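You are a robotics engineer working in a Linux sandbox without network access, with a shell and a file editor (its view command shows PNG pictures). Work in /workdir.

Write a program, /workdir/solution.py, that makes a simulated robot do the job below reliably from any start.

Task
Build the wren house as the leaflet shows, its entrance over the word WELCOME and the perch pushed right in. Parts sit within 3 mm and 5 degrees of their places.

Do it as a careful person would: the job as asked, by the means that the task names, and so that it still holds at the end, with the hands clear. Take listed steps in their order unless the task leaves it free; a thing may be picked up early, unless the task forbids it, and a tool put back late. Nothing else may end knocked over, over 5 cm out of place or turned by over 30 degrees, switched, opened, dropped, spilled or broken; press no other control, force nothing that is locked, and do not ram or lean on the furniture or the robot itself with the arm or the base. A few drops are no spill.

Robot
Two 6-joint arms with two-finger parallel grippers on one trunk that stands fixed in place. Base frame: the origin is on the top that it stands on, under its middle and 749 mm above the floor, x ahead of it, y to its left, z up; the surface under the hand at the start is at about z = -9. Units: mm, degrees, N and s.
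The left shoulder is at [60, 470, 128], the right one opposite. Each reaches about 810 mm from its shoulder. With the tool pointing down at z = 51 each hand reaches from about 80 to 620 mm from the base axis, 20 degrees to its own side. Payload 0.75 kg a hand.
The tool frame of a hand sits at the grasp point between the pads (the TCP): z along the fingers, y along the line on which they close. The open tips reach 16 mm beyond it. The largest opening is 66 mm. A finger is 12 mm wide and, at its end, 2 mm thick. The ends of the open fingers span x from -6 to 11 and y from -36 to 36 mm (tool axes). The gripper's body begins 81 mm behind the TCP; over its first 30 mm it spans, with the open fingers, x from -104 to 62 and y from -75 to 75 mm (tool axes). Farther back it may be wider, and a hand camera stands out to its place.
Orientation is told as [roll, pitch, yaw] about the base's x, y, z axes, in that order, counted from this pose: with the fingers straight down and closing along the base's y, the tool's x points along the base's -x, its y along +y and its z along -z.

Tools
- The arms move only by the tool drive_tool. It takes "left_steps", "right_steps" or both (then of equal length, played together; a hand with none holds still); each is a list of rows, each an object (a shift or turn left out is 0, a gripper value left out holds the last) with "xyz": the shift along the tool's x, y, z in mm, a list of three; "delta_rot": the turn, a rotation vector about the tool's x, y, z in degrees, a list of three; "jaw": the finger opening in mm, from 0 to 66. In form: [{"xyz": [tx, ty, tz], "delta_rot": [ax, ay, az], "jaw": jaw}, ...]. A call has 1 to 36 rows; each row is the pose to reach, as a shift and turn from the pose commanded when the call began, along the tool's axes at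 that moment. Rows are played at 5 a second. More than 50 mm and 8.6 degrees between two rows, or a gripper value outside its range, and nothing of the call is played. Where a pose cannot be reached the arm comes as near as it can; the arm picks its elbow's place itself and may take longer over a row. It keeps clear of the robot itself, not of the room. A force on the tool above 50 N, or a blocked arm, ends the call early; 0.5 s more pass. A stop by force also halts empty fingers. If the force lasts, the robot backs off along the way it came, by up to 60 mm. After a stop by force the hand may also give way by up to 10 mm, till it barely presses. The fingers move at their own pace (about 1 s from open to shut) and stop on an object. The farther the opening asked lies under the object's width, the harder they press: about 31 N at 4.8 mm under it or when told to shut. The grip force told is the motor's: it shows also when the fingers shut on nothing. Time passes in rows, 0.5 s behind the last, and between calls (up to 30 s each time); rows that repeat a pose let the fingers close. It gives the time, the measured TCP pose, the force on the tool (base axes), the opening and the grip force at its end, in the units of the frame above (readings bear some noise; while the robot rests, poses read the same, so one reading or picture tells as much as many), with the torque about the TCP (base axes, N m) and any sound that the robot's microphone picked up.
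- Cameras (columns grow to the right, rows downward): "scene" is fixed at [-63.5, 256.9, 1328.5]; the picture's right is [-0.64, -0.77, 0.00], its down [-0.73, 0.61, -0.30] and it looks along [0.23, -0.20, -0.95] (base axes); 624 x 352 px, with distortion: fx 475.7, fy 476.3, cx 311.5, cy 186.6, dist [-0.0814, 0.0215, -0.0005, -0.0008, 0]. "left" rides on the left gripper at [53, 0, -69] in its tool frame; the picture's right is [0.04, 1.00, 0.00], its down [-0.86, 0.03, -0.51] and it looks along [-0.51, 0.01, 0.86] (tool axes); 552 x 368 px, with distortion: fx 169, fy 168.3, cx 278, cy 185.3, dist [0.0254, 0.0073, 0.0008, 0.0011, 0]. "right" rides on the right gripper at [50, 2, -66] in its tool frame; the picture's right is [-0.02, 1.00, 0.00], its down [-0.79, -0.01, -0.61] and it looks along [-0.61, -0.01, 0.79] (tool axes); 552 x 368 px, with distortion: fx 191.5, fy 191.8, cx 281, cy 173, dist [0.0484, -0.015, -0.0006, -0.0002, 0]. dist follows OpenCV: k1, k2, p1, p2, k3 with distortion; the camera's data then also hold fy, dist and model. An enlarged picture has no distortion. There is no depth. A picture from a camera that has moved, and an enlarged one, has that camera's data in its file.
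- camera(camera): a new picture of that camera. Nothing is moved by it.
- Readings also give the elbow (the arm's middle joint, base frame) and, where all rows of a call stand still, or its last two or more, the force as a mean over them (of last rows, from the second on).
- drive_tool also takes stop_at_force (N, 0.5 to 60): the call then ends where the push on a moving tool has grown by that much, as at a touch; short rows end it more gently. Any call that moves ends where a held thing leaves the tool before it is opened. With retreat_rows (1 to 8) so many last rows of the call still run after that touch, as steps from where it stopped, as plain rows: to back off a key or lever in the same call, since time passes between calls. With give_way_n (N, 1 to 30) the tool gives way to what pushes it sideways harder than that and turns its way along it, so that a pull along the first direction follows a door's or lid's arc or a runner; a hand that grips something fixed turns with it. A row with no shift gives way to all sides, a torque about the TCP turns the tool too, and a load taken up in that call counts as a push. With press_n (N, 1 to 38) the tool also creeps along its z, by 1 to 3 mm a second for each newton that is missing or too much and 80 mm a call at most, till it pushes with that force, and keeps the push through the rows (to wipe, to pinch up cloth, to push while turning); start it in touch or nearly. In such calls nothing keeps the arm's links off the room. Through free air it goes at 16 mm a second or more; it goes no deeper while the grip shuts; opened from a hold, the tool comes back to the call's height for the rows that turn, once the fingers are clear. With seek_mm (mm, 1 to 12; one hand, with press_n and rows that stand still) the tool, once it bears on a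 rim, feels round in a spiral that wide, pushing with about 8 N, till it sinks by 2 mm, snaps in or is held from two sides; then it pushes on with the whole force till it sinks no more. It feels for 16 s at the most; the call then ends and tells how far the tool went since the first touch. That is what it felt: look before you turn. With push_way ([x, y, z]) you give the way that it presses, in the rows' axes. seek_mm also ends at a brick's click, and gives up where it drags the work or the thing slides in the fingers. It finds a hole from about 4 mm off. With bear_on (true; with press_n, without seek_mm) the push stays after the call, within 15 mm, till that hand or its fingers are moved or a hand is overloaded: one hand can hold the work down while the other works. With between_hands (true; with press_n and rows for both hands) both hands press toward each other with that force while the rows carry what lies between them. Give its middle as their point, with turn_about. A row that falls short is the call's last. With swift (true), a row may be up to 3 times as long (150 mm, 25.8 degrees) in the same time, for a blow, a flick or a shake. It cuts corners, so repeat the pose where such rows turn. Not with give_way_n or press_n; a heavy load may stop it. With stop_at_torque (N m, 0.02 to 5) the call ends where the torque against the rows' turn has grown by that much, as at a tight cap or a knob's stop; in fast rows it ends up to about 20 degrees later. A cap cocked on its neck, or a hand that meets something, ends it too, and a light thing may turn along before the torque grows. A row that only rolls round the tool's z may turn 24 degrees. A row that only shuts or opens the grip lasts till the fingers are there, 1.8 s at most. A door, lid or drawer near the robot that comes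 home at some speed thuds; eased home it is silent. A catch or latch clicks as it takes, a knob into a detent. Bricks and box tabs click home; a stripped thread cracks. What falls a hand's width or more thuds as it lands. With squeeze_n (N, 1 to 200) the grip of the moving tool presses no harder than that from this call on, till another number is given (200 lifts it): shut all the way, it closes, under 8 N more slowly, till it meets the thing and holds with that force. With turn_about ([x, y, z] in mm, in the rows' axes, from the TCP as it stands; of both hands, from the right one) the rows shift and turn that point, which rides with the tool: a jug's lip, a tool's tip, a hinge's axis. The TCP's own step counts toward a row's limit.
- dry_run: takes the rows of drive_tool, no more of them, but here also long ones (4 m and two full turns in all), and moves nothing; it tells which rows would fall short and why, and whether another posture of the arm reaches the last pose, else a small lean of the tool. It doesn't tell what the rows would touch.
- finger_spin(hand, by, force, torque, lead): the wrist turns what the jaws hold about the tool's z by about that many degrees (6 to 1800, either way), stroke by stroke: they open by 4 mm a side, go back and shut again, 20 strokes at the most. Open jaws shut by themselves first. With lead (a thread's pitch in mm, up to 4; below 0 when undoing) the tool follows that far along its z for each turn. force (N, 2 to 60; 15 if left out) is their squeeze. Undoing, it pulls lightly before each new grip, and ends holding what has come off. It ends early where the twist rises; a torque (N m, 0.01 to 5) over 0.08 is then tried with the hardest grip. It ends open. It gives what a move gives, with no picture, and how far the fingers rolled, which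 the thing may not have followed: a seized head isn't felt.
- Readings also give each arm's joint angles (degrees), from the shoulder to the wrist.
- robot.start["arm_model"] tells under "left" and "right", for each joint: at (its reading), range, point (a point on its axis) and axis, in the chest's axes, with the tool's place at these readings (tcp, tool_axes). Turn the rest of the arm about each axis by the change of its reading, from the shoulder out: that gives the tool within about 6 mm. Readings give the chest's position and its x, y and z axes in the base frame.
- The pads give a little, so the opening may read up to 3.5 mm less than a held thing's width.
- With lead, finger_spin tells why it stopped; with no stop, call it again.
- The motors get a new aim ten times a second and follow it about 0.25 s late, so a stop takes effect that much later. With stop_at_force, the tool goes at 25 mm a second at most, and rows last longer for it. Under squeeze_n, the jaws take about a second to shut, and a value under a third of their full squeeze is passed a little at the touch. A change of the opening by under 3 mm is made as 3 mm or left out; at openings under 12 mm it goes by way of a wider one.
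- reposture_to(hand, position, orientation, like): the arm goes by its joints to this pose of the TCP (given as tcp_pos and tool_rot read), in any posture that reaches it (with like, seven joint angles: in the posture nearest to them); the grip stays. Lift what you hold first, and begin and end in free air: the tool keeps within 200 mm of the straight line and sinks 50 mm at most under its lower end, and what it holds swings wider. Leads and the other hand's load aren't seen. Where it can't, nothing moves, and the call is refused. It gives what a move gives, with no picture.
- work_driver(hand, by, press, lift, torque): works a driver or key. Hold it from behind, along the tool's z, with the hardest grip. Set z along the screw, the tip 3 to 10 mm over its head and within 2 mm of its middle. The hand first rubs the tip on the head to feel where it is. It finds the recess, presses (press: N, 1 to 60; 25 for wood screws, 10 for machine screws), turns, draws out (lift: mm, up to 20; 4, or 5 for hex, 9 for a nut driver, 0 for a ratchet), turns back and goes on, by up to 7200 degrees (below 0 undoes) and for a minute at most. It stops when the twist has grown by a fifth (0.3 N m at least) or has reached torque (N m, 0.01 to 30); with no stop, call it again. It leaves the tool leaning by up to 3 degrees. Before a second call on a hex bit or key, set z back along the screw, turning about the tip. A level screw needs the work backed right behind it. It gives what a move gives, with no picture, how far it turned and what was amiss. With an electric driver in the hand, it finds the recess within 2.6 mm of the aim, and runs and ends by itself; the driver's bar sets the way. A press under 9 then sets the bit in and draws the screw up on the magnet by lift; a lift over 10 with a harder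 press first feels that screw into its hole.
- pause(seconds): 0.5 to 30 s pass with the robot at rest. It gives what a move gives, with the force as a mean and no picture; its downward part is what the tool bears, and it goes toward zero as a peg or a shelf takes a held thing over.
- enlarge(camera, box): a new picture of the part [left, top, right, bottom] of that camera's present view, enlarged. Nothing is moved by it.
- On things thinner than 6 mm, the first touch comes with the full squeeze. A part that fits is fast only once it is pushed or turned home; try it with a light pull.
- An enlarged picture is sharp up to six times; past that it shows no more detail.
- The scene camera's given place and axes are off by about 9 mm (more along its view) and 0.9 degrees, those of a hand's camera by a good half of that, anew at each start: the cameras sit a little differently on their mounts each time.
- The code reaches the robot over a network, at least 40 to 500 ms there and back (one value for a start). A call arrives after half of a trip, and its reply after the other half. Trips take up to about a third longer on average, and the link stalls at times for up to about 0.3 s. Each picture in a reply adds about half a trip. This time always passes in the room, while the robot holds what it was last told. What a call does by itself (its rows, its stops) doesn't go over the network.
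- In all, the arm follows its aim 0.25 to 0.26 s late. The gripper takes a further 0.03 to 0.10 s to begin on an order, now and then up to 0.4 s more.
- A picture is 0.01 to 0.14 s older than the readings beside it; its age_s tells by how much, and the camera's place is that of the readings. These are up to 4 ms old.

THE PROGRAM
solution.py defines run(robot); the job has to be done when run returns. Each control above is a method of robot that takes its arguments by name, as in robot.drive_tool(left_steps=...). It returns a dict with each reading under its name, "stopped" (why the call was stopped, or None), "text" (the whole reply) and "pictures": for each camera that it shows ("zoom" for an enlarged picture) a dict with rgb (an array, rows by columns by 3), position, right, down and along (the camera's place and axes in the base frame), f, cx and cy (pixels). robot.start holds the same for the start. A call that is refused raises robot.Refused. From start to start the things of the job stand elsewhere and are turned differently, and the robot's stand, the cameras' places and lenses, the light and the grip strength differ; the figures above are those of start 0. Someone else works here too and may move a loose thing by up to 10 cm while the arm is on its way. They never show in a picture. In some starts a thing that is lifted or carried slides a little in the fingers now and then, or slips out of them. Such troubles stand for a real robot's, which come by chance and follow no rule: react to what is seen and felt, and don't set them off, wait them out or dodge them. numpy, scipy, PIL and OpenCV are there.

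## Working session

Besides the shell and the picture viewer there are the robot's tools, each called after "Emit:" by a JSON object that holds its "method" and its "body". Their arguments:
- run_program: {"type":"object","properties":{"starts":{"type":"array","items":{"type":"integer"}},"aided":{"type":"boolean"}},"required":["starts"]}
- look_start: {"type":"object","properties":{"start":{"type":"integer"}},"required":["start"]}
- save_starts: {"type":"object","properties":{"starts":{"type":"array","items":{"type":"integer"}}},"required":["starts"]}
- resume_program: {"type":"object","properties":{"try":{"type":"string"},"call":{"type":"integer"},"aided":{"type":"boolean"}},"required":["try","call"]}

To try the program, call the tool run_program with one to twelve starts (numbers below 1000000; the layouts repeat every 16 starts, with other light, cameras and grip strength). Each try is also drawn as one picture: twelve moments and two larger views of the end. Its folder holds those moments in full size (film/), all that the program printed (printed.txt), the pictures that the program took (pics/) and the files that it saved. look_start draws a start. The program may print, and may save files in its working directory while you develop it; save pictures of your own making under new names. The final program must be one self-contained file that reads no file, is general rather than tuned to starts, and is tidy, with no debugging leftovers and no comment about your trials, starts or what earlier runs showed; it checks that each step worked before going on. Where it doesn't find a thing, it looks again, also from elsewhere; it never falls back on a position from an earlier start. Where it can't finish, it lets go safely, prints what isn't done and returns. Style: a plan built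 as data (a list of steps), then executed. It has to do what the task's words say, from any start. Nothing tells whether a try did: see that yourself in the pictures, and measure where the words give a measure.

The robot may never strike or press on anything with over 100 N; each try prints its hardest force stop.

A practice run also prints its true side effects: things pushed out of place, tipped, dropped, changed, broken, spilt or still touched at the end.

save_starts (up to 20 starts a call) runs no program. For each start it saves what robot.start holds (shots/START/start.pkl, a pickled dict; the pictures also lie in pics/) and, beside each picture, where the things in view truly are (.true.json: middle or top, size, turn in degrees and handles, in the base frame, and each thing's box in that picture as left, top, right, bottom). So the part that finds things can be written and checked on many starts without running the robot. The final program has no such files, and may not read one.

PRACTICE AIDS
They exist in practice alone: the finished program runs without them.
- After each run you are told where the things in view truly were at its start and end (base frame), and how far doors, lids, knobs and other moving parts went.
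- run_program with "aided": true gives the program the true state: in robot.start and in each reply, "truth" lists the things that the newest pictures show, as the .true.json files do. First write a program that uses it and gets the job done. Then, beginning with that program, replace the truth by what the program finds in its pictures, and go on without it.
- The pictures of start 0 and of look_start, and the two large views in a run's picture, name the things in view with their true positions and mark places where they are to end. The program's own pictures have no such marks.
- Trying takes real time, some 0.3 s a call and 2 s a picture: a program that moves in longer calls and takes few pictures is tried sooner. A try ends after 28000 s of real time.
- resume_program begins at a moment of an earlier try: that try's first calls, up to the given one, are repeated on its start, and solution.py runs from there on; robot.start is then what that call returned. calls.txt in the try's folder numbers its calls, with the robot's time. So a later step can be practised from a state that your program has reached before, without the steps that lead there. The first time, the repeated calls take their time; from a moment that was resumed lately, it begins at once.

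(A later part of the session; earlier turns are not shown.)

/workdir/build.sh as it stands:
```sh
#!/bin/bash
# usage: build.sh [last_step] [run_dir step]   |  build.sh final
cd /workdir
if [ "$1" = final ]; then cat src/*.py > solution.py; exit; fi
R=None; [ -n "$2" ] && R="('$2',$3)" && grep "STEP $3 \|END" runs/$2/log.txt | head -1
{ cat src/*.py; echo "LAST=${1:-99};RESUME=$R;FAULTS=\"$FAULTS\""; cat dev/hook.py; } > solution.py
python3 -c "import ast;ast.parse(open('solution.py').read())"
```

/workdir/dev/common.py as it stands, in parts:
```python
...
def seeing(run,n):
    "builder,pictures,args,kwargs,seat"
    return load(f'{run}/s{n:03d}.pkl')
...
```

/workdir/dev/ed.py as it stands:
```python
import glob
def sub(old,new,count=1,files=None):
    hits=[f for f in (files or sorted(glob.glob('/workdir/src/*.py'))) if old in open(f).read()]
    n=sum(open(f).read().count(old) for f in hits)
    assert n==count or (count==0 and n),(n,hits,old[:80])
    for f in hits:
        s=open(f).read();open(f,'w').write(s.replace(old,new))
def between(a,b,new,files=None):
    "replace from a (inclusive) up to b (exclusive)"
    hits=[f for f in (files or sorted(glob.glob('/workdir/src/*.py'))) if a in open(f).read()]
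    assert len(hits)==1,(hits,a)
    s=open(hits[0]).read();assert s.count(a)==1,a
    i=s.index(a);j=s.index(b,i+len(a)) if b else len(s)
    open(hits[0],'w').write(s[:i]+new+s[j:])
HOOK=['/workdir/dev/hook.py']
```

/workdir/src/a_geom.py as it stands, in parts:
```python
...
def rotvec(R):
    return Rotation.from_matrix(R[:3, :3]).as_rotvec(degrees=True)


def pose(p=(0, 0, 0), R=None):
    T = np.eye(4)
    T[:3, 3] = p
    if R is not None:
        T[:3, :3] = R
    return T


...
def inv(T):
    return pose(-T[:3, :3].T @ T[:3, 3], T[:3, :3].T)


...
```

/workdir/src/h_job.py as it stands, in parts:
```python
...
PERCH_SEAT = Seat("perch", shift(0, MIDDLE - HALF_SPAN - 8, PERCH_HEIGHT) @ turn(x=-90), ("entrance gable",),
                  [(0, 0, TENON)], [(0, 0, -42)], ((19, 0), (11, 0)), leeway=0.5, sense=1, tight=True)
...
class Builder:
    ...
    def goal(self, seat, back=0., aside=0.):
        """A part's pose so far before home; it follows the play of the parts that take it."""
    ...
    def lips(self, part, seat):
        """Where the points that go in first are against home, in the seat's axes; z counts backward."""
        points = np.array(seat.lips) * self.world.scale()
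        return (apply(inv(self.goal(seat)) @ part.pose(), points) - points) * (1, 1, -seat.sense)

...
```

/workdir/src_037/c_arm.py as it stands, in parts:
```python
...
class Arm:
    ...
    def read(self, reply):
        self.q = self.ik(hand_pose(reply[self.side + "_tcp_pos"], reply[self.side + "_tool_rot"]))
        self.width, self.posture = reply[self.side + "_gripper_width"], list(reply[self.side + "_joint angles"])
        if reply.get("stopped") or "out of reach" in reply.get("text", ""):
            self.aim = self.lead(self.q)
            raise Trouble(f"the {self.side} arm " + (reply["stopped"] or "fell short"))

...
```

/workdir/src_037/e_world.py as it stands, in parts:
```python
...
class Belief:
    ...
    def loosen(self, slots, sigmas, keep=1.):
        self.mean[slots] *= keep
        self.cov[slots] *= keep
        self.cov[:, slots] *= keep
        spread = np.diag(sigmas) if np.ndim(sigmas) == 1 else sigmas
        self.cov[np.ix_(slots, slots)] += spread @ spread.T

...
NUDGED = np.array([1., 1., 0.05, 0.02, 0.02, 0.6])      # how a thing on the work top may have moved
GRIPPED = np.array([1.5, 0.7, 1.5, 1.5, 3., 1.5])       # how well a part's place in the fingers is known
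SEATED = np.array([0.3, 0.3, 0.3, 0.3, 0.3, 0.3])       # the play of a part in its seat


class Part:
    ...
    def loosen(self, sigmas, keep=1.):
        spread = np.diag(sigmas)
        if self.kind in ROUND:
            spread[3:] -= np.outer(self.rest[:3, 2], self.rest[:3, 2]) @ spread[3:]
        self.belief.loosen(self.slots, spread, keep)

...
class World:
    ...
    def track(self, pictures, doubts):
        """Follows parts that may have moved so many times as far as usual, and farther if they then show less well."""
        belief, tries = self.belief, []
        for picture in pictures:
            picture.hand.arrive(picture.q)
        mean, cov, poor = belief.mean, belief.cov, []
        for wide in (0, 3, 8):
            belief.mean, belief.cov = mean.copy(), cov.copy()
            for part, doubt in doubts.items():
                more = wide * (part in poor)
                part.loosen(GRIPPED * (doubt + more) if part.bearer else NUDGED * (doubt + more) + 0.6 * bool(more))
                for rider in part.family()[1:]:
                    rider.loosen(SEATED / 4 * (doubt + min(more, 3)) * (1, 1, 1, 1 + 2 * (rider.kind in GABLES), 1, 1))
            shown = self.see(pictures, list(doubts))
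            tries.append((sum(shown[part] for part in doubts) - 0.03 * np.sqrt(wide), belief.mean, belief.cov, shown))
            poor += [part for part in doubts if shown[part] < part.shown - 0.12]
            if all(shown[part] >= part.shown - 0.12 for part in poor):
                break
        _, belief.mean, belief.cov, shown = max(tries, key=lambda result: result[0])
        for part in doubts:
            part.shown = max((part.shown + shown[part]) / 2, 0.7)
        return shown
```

```bash
cd /workdir && for r in 147 156; do sed -n '/STEP 14/,/STEP 15/p' runs/041_start$r/log.txt | grep ' see ' | tail -14 | awk '{$1="";$2="";print}' | cut -c1-130; echo; done; a=$(sed -n '/STEP 14/,/STEP 15/p' runs/041_start147/log.txt | grep ' see ' | tail -1 | awk '{print $3}'); b=$(sed -n '/STEP 14/,/STEP 15/p' runs/041_start156/log.txt | grep ' see ' | tail -1 | awk '{print $3}'); python3 - $a $b <<'E'
import sys,cv2,numpy as np
a,b=map(int,sys.argv[1:])
rows=[]
for r,n in((147,a),(156,b)):
    ims=[cv2.imread(f'/workdir/runs/041_start{r}/v{k:03d}.jpg')[:,-552:] for k in(n-9,n-2,n-1)]
    rows.append(np.hstack(ims))
cv2.imwrite('/workdir/pics/a.png',np.vstack(rows))
E
cat dev/common.py
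```

```text
  173 floor=0.95 perch=0.79 @[255.4 21.7 3.1 0.3] lips [0.6 -0. 13.6] ang [0.3 0.7 0. ] d[0.2 -0.2 -0.5 -0. 1.1 0. ]
  174 floor=0.95 perch=0.79 @[255.6 22.3 3.1 0.2] lips [0.7 -0. 13.5] ang [0.7 0.9 -0. ] d[0.2 -0.2 -0.4 0. 1.5 -0. ]
  175 floor=0.95 perch=0.78 @[255.6 22.6 3.1 0.2] lips [0.6 0.1 12.9] ang [0.8 0.8 0.1] d[0.2 -0.2 -0.3 0. 1.6 -0. ]
  176 floor=0.96 perch=0.78 @[255.7 22.9 3.1 0.2] lips [0.6 0.1 12.8] ang [1. 0.8 0.1] d[0.1 -0.2 -0.3 0. 1.7 -0.1]
  177 floor=0.95 perch=0.76 @[255.9 23.2 3.1 0.1] lips [0.3 0.2 11.5] ang [1. 1.2 0.2] d[0.1 -0.2 -0.2 0.1 1.9 -0.1]
  178 floor=0.95 perch=0.78 @[255.9 23.2 3.1 0.1] lips [0.3 0.1 10.9] ang [1.2 1.2 0.1] d[0.1 -0.2 -0.2 0.1 2. -0.1]
  179 floor=0.93 perch=0.74 @[255.8 23. 3.1 0.1] lips [0.3 -0.6 7.9] ang [1.6 1.3 -0. ] d[-0.1 -0.2 0. 0.1 2.4 -0.1]
  180 floor=0.92 perch=0.74 @[255.7 23.2 3.1 -0. ] lips [0.6 -1. 4.7] ang [2.7 1.7 -0.1] d[-0.1 -0.2 0.2 -0. 3.6 0. ]
  181 floor=0.90 perch=0.72 @[255.8 23.1 3.1 -0. ] lips [0.7 -0.9 1.4] ang [2.6 1.9 0.1] d[-0.2 -0.2 0.3 -0.1 3.5 0.1]
  182 floor=0.81 perch=0.71 @[255.8 23. 3.1 -0.1] lips [0.8 -1. -0.4] ang [3.1 2.2 0.3] d[-0.2 -0.2 0.3 -0.1 4. 0.1]
  183 floor=0.81 perch=0.75 @[256.3 24.7 3.1 0.1] lips [0.8 -1.1 -0.4] ang [2.9 2. 0.2] d[-0.2 -0.2 0.3 -0. 4.1 0. ]
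  184 floor=0.84 perch=0.71 @[256.8 25.7 3.1 0.2] lips [1.7 -2.7 -0.4] ang [3.8 2.4 -0.1] d[0.4 -0.2 -0.5 0.1 4.8 -0.1]
  185 WWfloor=0.76 perch=0.77 @[257.1 26. 3. 0.3] lips [-2.8 5.8 -0.5] ang [-4. -2. -0.] d[-2.3 4.6 0.3 -4. -2. -0. ]
  186 floor=0.84 perch=0.75 @[257.2 25.8 3. -0. ] lips [-1.9 3.8 -0. ] ang [-3.4 -1.9 -0. ] d[-1.1 2.7 -0.1 -3.4 -1.9 -0. ]

  170 floor=0.84 perch=0.84 @[256.8 3. 10.4 -0.2] lips [1.7 -0.1 14. ] ang [1.1 0.7 -0.3] d[-0.2 0.1 0.4 0.3 1.4 -0.4]
  171 floor=0.85 perch=0.88 @[256.8 2.5 10.3 -0.2] lips [-0. 1.3 23.8] ang [-1.1 -0.1 -0.1] d[-0.2 0.1 0.2 0.1 0.6 -0.1]
  172 floor=0.85 perch=0.88 @[257. 2.5 10.2 -0.3] lips [-0.1 1.3 23.9] ang [-1.1 -0.2 -0.1] d[-0.2 0.1 0.2 0.1 0.7 -0.2]
  173 floor=0.90 perch=0.87 @[257. 2.5 10.2 -0.3] lips [0.4 0.2 17.9] ang [0.1 -0.1 -0.3] d[-0.2 0.1 0.3 0.1 0.6 -0.2]
  174 floor=0.87 perch=0.86 @[257.3 3. 10.2 -0.1] lips [0.4 -0.6 11.7] ang [2. 0.8 -0.3] d[-0.2 0.1 0.4 0.3 2.6 -0.5]
  175 floor=0.93 perch=0.83 @[257. 3.2 10.2 -0.2] lips [0.6 -1.6 10. ] ang [3.7 1.7 -0.4] d[-0.3 0.1 0.5 0.4 4.4 -0.6]
  176 floor=0.94 perch=0.86 @[257.1 3. 10.2 -0.2] lips [1.2 -2.6 6.8] ang [5.4 1.9 -0.3] d[-0.2 0.1 0.5 0.5 6. -0.7]
  177 floor=0.94 perch=0.84 @[257.2 3.3 10.3 -0.2] lips [1.5 -3.3 4.2] ang [5.9 2.5 -0.3] d[-0.2 0.2 0.5 0.6 6.9 -0.8]
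  178 floor=0.91 perch=0.84 @[257.1 3.6 10.3 -0.2] lips [1.5 -3.4 2.5] ang [6.1 2.5 -0.4] d[-0.2 0.2 0.5 0.6 7. -0.8]
  179 floor=0.94 perch=0.83 @[256.7 3.7 10.3 -0.2] lips [1.7 -3.9 0.3] ang [6.9 2.8 -0.4] d[-0.2 0.1 0.5 0.6 7.8 -0.8]
  180 floor=0.91 perch=0.81 @[257.6 4.9 10.3 -0.2] lips [1.5 -3.2 -0. ] ang [6.4 2.5 -0.5] d[-0.3 0.1 0.6 0.6 7.3 -0.8]
  181 floor=0.94 perch=0.83 @[257.5 5.5 10.3 -0.2] lips [1.6 -3.4 -0. ] ang [6.3 2.8 -0.4] d[-0.3 0.1 0.6 0.6 7.5 -0.9]
  182 WWfloor=0.75 perch=0.73 @[258. 5.5 10.3 -0.2] lips [0.2 0.2 -0. ] ang [-0.3 -0.1 -0. ] d[0.1 0.2 0.1 -0.3 -0.1 -0. ]
  183 floor=0.83 perch=0.71 @[258.1 5.5 10.2 -0.2] lips [0.4 0.1 -0.1] ang [0.2 0.1 0. ] d[0.3 0.3 0.3 0.2 0.1 0. ]

import os
os.environ['OPENBLAS_NUM_THREADS']='1'
import pickle,glob,sys,json,time,types
sys.path.insert(0,'/workdir')
for _f in sorted(glob.glob('/workdir/src/*.py')): exec(compile(open(_f).read(),_f,'exec'))
np.set_printoptions(suppress=True,linewidth=200,precision=2)
cv2.setNumThreads(1)
def tile(ims,out,cols,scale=1):
    h=max(i.shape[0] for i in ims);w=max(i.shape[1] for i in ims);rows=-(-len(ims)//cols);M=np.zeros((rows*h,cols*w,3),np.uint8)
    for k,i in enumerate(ims):
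        if i.ndim==2:i=i[...,None]
        M[k//cols*h:k//cols*h+i.shape[0],k%cols*w:k%cols*w+i.shape[1]]=i
    if scale!=1:M=cv2.resize(M,None,fx=scale,fy=scale,interpolation=cv2.INTER_AREA if scale<1 else cv2.INTER_CUBIC)
    cv2.imwrite('/workdir/pics/'+out+'.png',M[...,::-1])
def fakerobot(n): return types.SimpleNamespace(start=pickle.load(open(f'/workdir/shots/{n}/start.pkl','rb')))
KIND={'wren house floor':'floor','entrance gable':'entrance gable','plain gable':'plain gable','side board':'board','roof slat':'slat','ridge beam':'beam','chimney pot':'pot','perch':'perch'}
def truth_parts(n):
    from lay import things
    ts=things(n%16);d={t['name']:np.array(t['size']) for t in ts}
    s=(d['wren house floor'][:2].sum()+d['roof slat'][1]+d['ridge beam'][0])/660;out=[]
    for t in ts:
        k=KIND.get(t['name'])
        if not k: continue
        R=rot(z=t['yaw'])
        if k=='perch': R=R@rot(x=-90)
        out.append((k,pose(np.array(t['centre'])-R@SHAPES[k].middle*s,R)))
    return out,s
def survey_pics(w,n,cols=(4,5),run='012'):
    L=pickle.load(open(f'/workdir/runs/{run}_start{n}/survey.pkl','rb'))
    for h in w.hands: h.arm.q=h.arm.ik(hand_pose((290,500*h.arm.sign,230),(0,0,0)))
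    return [[Picture(l[c],*(w.hands if l[0]=='left' else w.hands[::-1])) for c in cols] for l in L]
def overlay(w,pic,z=1):
    im=cv2.resize(pic.rgb,None,fx=z,fy=z,interpolation=cv2.INTER_CUBIC)
    for o in w.outlines([pic],w.parts):
        o.search(4)
        for u,h in zip(o.uv,o.hits()): cv2.circle(im,tuple(np.round(((u+.5)*z-.5)*16).astype(int)),14,(0,255,255) if h>.5 else (255,0,255),-1,cv2.LINE_AA,4)
    return im
def _set(s,d):
    s.__dict__.update(d);s.rgb=cv2.imdecode(s.__dict__.pop('png'),1);s.smooth=cv2.GaussianBlur(s.rgb.astype(np.float32),(0,0),0.8)
Picture.__setstate__=_set
def load(f):
    d={'c'+k:v for k,v in globals().items() if isinstance(v,type)}
    d.update({'s'+k:v for k,v in SHAPES.items()},TR=TRUNK,SH=SHOULDER,LE=LEAFLET,robot=None);d.update({'p%d'%k:s.seat for k,s in enumerate(PLAN) if s.seat})
    u=pickle.Unpickler(open('/workdir/runs/'+f,'rb'));u.persistent_load=lambda k:d[k];return u.load()[0]
def seeing(run,n):
    "builder,pictures,args,kwargs,seat"
    return load(f'{run}/s{n:03d}.pkl')
def pic_data(f):
    d=json.load(open(f));d['rgb']=cv2.imread(f[:-4]+'png')[...,::-1];return d
def redo_survey(run):
    "fresh builder whose tour() returns the saved survey pictures"
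    start=pickle.load(open(f'/workdir/runs/{run}/rec.pkl','rb'))
    b=Builder(types.SimpleNamespace(start=start));w=b.world
    for h in w.hands: h.arm.q=h.arm.ik(hand_pose((290,500*h.arm.sign,230),(0,0,0)))
    fs=sorted(glob.glob(f'/workdir/runs/{run}/pics/*.json'),key=lambda f:int(os.path.basename(f).split('_')[0]))[3:39]
    pics=[Picture(pic_data(f),*(w.hands if k<18 else w.hands[::-1])) for k,f in enumerate(fs)]
    b.tour=lambda:pics
    return b,pics
```

View /workdir/pics/a.png

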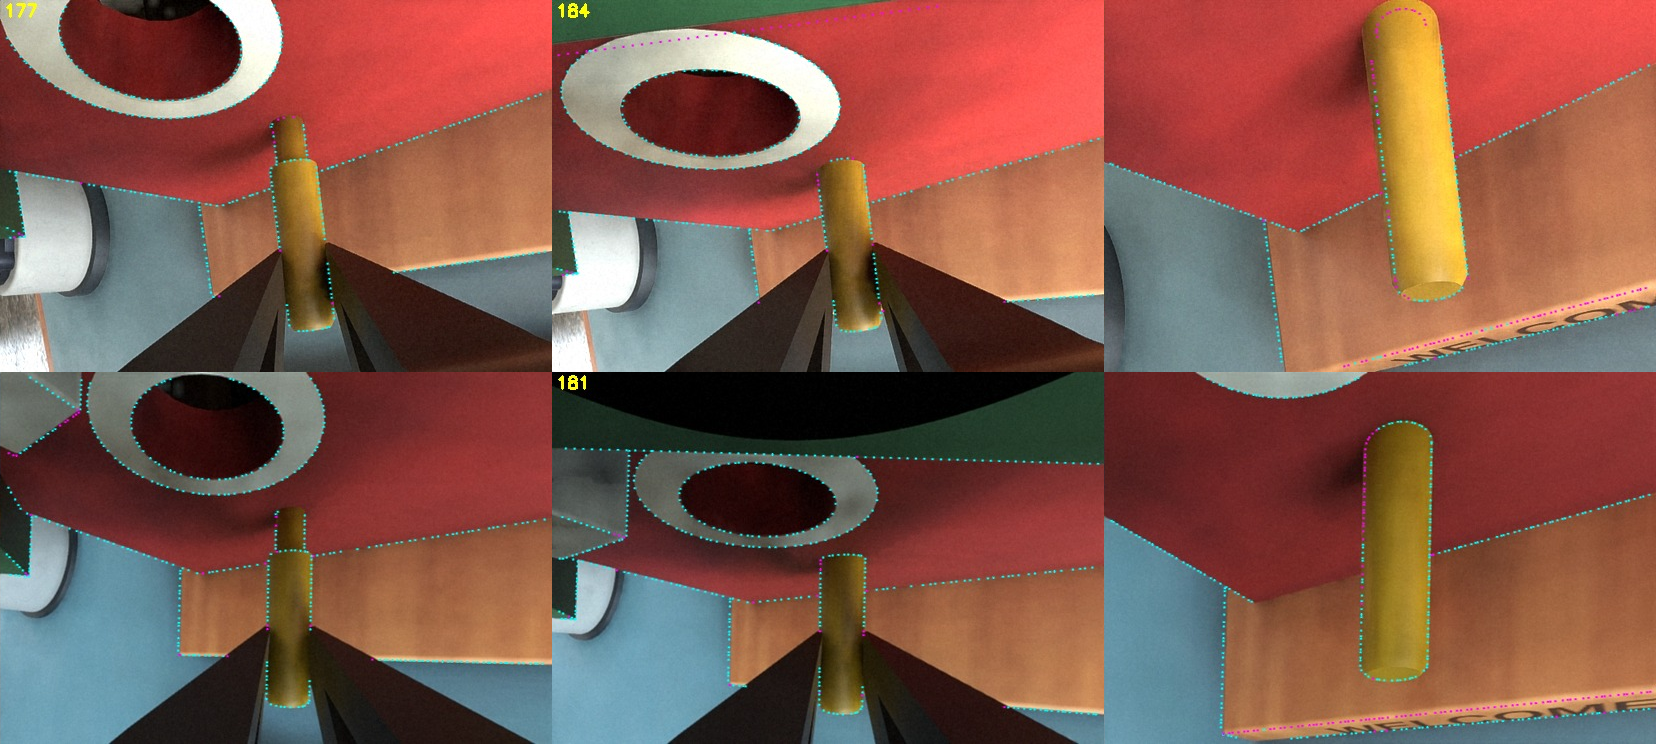

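```bash
cd /workdir/dev && cat > t41.py <<'E'
from common import *
import re
def carry(b,pics,b2):
    "bind pictures of a later dump to builder b"
    for h,h2 in zip(b.world.hands,b2.world.hands):
        h.arm.q,h.arm.width=h2.arm.q,h2.arm.width
        for p in pics:
            if p.hand is h2: p.hand=h
for d in sorted(glob.glob('/workdir/runs/'+sys.argv[1]+'*')):
    run=os.path.basename(d);L=open(d+'/log.txt').read().split('STEP 14')[1]
    ns=[int(x) for x in re.findall(r' see (\d+)',L.split('STEP 15')[0])][-2:]+[int(x) for x in re.findall(r' see (\d+)',L.split('STEP 15')[1])]
    b=None;out=run[-3:]
    for n in ns:
        b2,pics,a,k,seat=seeing(run,n);b=b or b2;carry(b,pics,b2)
        doubts={b.world.parts[b2.world.parts.index(p)]:v for p,v in a[0].items()}
        sh=b.world.track(pics,doubts);p=b.fitted[PERCH_SEAT]
        out+=' | %.2f %s %s'%(sh[p],b.lips(p,PERCH_SEAT)[0].round(1),rotvec(inv(b.goal(PERCH_SEAT))@p.pose())[:2].round(1))
    print(' '.join(out.split()))
E
python3 t41.py 041; python3 - <<'E'
from ed import *
sub('''SEATED = np.array([0.3, 0.3, 0.3, 0.3, 0.3, 0.3])       # the play of a part in its seat
''','''SEATED = np.array([0.3, 0.3, 0.3, 0.3, 0.3, 0.3])       # the play of a part in its seat
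PLUGGED = np.array([0.1, 0.1, 1.5, 0.6, 0.6, 0.])       # how the perch may have moved in its hole
''')
sub('''                part.loosen(GRIPPED * (doubt + more) if part.bearer else NUDGED * (doubt + more) + 0.6 * bool(more))
''','''                slack = PLUGGED if part.kind == "perch" and part.bearer in self.parts else GRIPPED
                part.loosen(slack * (doubt + more) if part.bearer else NUDGED * (doubt + more) + 0.6 * bool(more))
''')
E
echo; python3 t41.py 041
```

```text
145 | 0.85 [ 0.8 -0.1 0.7] [-2.8 -0.8] | 0.57 [ 0.3 -0.1 -0.5] [-0.9 0.2] | 0.73 [ 0.2 0. -0.6] [-0.7 0.3] | 0.81 [ 0.1 0.1 -0.5] [-0.7 0.3]
147 | 0.77 [-2.8 5.8 -0.5] [-4. -2.] | 0.75 [-1.9 3.8 -0. ] [-3.4 -1.9] | 0.55 [-1.6 3.5 -0. ] [-3.4 -1.9] | 0.82 [-1.8 3.3 0. ] [-3.2 -2.1]
148 | 0.87 [-0.1 0. 0.3] [ 0.3 -2.5] | 0.94 [-0. -0.1 0.2] [ 1.4 -2. ] | 0.82 [-0. -0. 0.1] [ 1.6 -2. ] | 0.83 [-0.1 -0. 0.1] [ 1.6 -2. ]
149 | 0.87 [ 0.2 -0.3 -0.5] [-0.4 0.3] | 0.84 [ 0.2 -0.3 -0.6] [-0.6 -0. ] | 0.77 [ 0.1 -0.3 -0.4] [-0.6 0.1] | 0.75 [ 0. -0.1 -0.4] [-0.5 0. ]
151 | 0.79 [ 0.2 -0.2 0.7] [0.1 1.1] | 0.79 [ 0.3 -0.3 0.7] [0.1 1.4] | 0.78 [ 0.4 -0.2 0.3] [0.1 1.2] | 0.80 [ 0.6 0.1 -0.1] [0.5 0.8]
152 | 0.85 [ 0. -0.3 -0.3] [-0.1 -0.3] | 0.87 [ 0. 0.1 -0.7] [ 0. -0.6] | 0.74 [-0. -0.1 -0.6] [ 0.2 -0.5] | 0.60 [-0.1 -0.1 -0.4] [ 0.1 -0.5]
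154 | 0.77 [0.1 0.1 0. ] [-0.2 -0.2] | 0.71 [ 0.4 -0.1 0. ] [0.7 0.4] | 0.88 [ 0.4 -0.1 -0.1] [0.7 0.4] | 0.81 [ 0.2 -0.1 -0.1] [0.6 0.5]
156 | 0.73 [ 0.2 0.2 -0. ] [-0.3 -0.1] | 0.71 [ 0.4 0.1 -0.1] [0.2 0.1] | 0.80 [ 0.2 0.1 -0.3] [0.4 0.2] | 0.81 [ 0.1 0.2 -0.3] [0.4 0.2]
158 | 0.93 [ 1.8 -3.1 1.2] [-0.1 -0. ] | 0.76 [-0.1 -0.6 -0.5] [0.1 0.1] | 0.85 [ 0. -0.6 -0.3] [0.1 0.1] | 0.81 [ 0.2 -0.4 -0.3] [ 0.2 -0. ]
160 | 0.76 [ 0.1 0. -0.1] [-0.4 -0.1] | 0.68 [ 0.1 0.1 -0.3] [0. 0.] | 0.66 [ 0.2 -0. -0.3] [0.2 0.1] | 0.81 [ 0.2 -0. -0.4] [0.2 0. ]
162 | 0.61 [-0.2 0.3 -0.1] [-0.3 -0.4] | 0.59 [-0.2 0.5 -0.5] [-0.2 -0. ] | 0.80 [-0.1 0.1 -0.4] [0.2 0.2] | 0.65 [ 0. 0.2 -0.6] [0.3 0.1]
166 | 0.86 [ 0.1 -0.2 1.4] [-0.6 0.3] | 0.82 [ 0.1 0.1 -0.6] [-0.3 0.1] | 0.75 [-0. -0.1 -0.6] [-0.2 0.2] | 0.80 [ 0.2 0.1 -0.5] [-0.2 0.1]

145 | 0.83 [0.2 0.2 0.2] [-2. -0.1] | 0.65 [ 0.4 -0.1 -0.4] [-0.7 0.2] | 0.73 [ 0.2 -0. -0.5] [-0.6 0.3] | 0.81 [ 0.1 0.1 -0.5] [-0.6 0.3]
147 | 0.68 [ 0.9 -1.4 -0.1] [4.1 2.1] | 0.78 [ 0.3 -0.9 -0.4] [1.3 0.5] | 0.65 [ 0.1 -0.6 -0.3] [0.9 0.3] | 0.79 [ 0.3 -0.3 -0.2] [0.9 0.2]
148 | 0.93 [-0. 0. 0.1] [ 0.8 -1.7] | 0.94 [ 0. -0.1 0.2] [ 1.3 -1.9] | 0.82 [-0. -0. 0.1] [ 1.4 -1.9] | 0.83 [-0.1 -0. 0.1] [ 1.5 -1.9]
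149 | 0.84 [ 0.1 -0.2 -0.6] [-0.3 0.2] | 0.84 [ 0.2 -0.3 -0.6] [-0.6 0. ] | 0.77 [ 0.1 -0.3 -0.4] [-0.6 0.1] | 0.75 [ 0.1 -0.2 -0.3] [-0.5 0.1]
151 | 0.79 [ 0.2 -0.2 0.7] [0.1 1. ] | 0.79 [ 0.3 -0.3 0.7] [0.1 1.2] | 0.76 [ 0.4 -0.2 0.3] [0.1 1.2] | 0.80 [ 0.6 0.1 -0.1] [0.5 0.7]
152 | 0.85 [ 0. -0.2 -0.3] [-0. -0.2] | 0.87 [ 0. 0.2 -0.8] [ 0.2 -0.3] | 0.73 [ 0.1 -0. -0.7] [ 0.2 -0.3] | 0.60 [-0. -0.1 -0.4] [ 0.2 -0.3]
154 | 0.76 [0.1 0.1 0. ] [-0.1 -0.1] | 0.69 [ 0.4 -0.1 -0. ] [0.9 0.4] | 0.88 [ 0.4 -0.1 -0.1] [0.8 0.4] | 0.81 [ 0.2 -0.1 -0.1] [0.7 0.5]
156 | 0.73 [ 0.2 0.1 -0.1] [-0.2 -0. ] | 0.70 [ 0.3 0.3 -0.3] [-0. 0.] | 0.80 [ 0.1 0.2 -0.3] [0.1 0.2] | 0.77 [ 0. 0.3 -0.3] [0.2 0.1]
158 | 0.64 [ 0.1 -0.1 -0.5] [-0.1 -0.1] | 0.88 [-0. -0.5 -0.5] [0.1 0. ] | 0.85 [ 0. -0.5 -0.3] [0.1 0. ] | 0.81 [ 0.2 -0.4 -0.3] [ 0.2 -0. ]
160 | 0.78 [ 0.2 -0.2 -0.1] [-0.2 -0. ] | 0.69 [ 0.1 -0.1 -0.3] [0.1 0. ] | 0.66 [ 0.2 -0.1 -0.3] [0.2 0.1] | 0.81 [ 0.2 -0.1 -0.4] [0.3 0.1]
162 | 0.55 [-0.1 0.2 -0.1] [-0.1 -0.2] | 0.62 [-0.2 0.5 -0.5] [-0.1 0. ] | 0.80 [-0.1 0.2 -0.5] [0.2 0.2] | 0.65 [-0. 0.2 -0.6] [0.3 0.1]
166 | 0.84 [ 0.1 -0.1 1.3] [-0.6 0.3] | 0.80 [ 0.2 0.1 -0.6] [-0.4 0.2] | 0.75 [ 0. -0. -0.6] [-0.3 0.2] | 0.80 [ 0.2 0.1 -0.5] [-0.2 0.1]
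```

```bash
cd /workdir && ./build.sh && rm -rf runs/03[0-7]*/pics; cp -r src src_042
```

```text
(no output)
```

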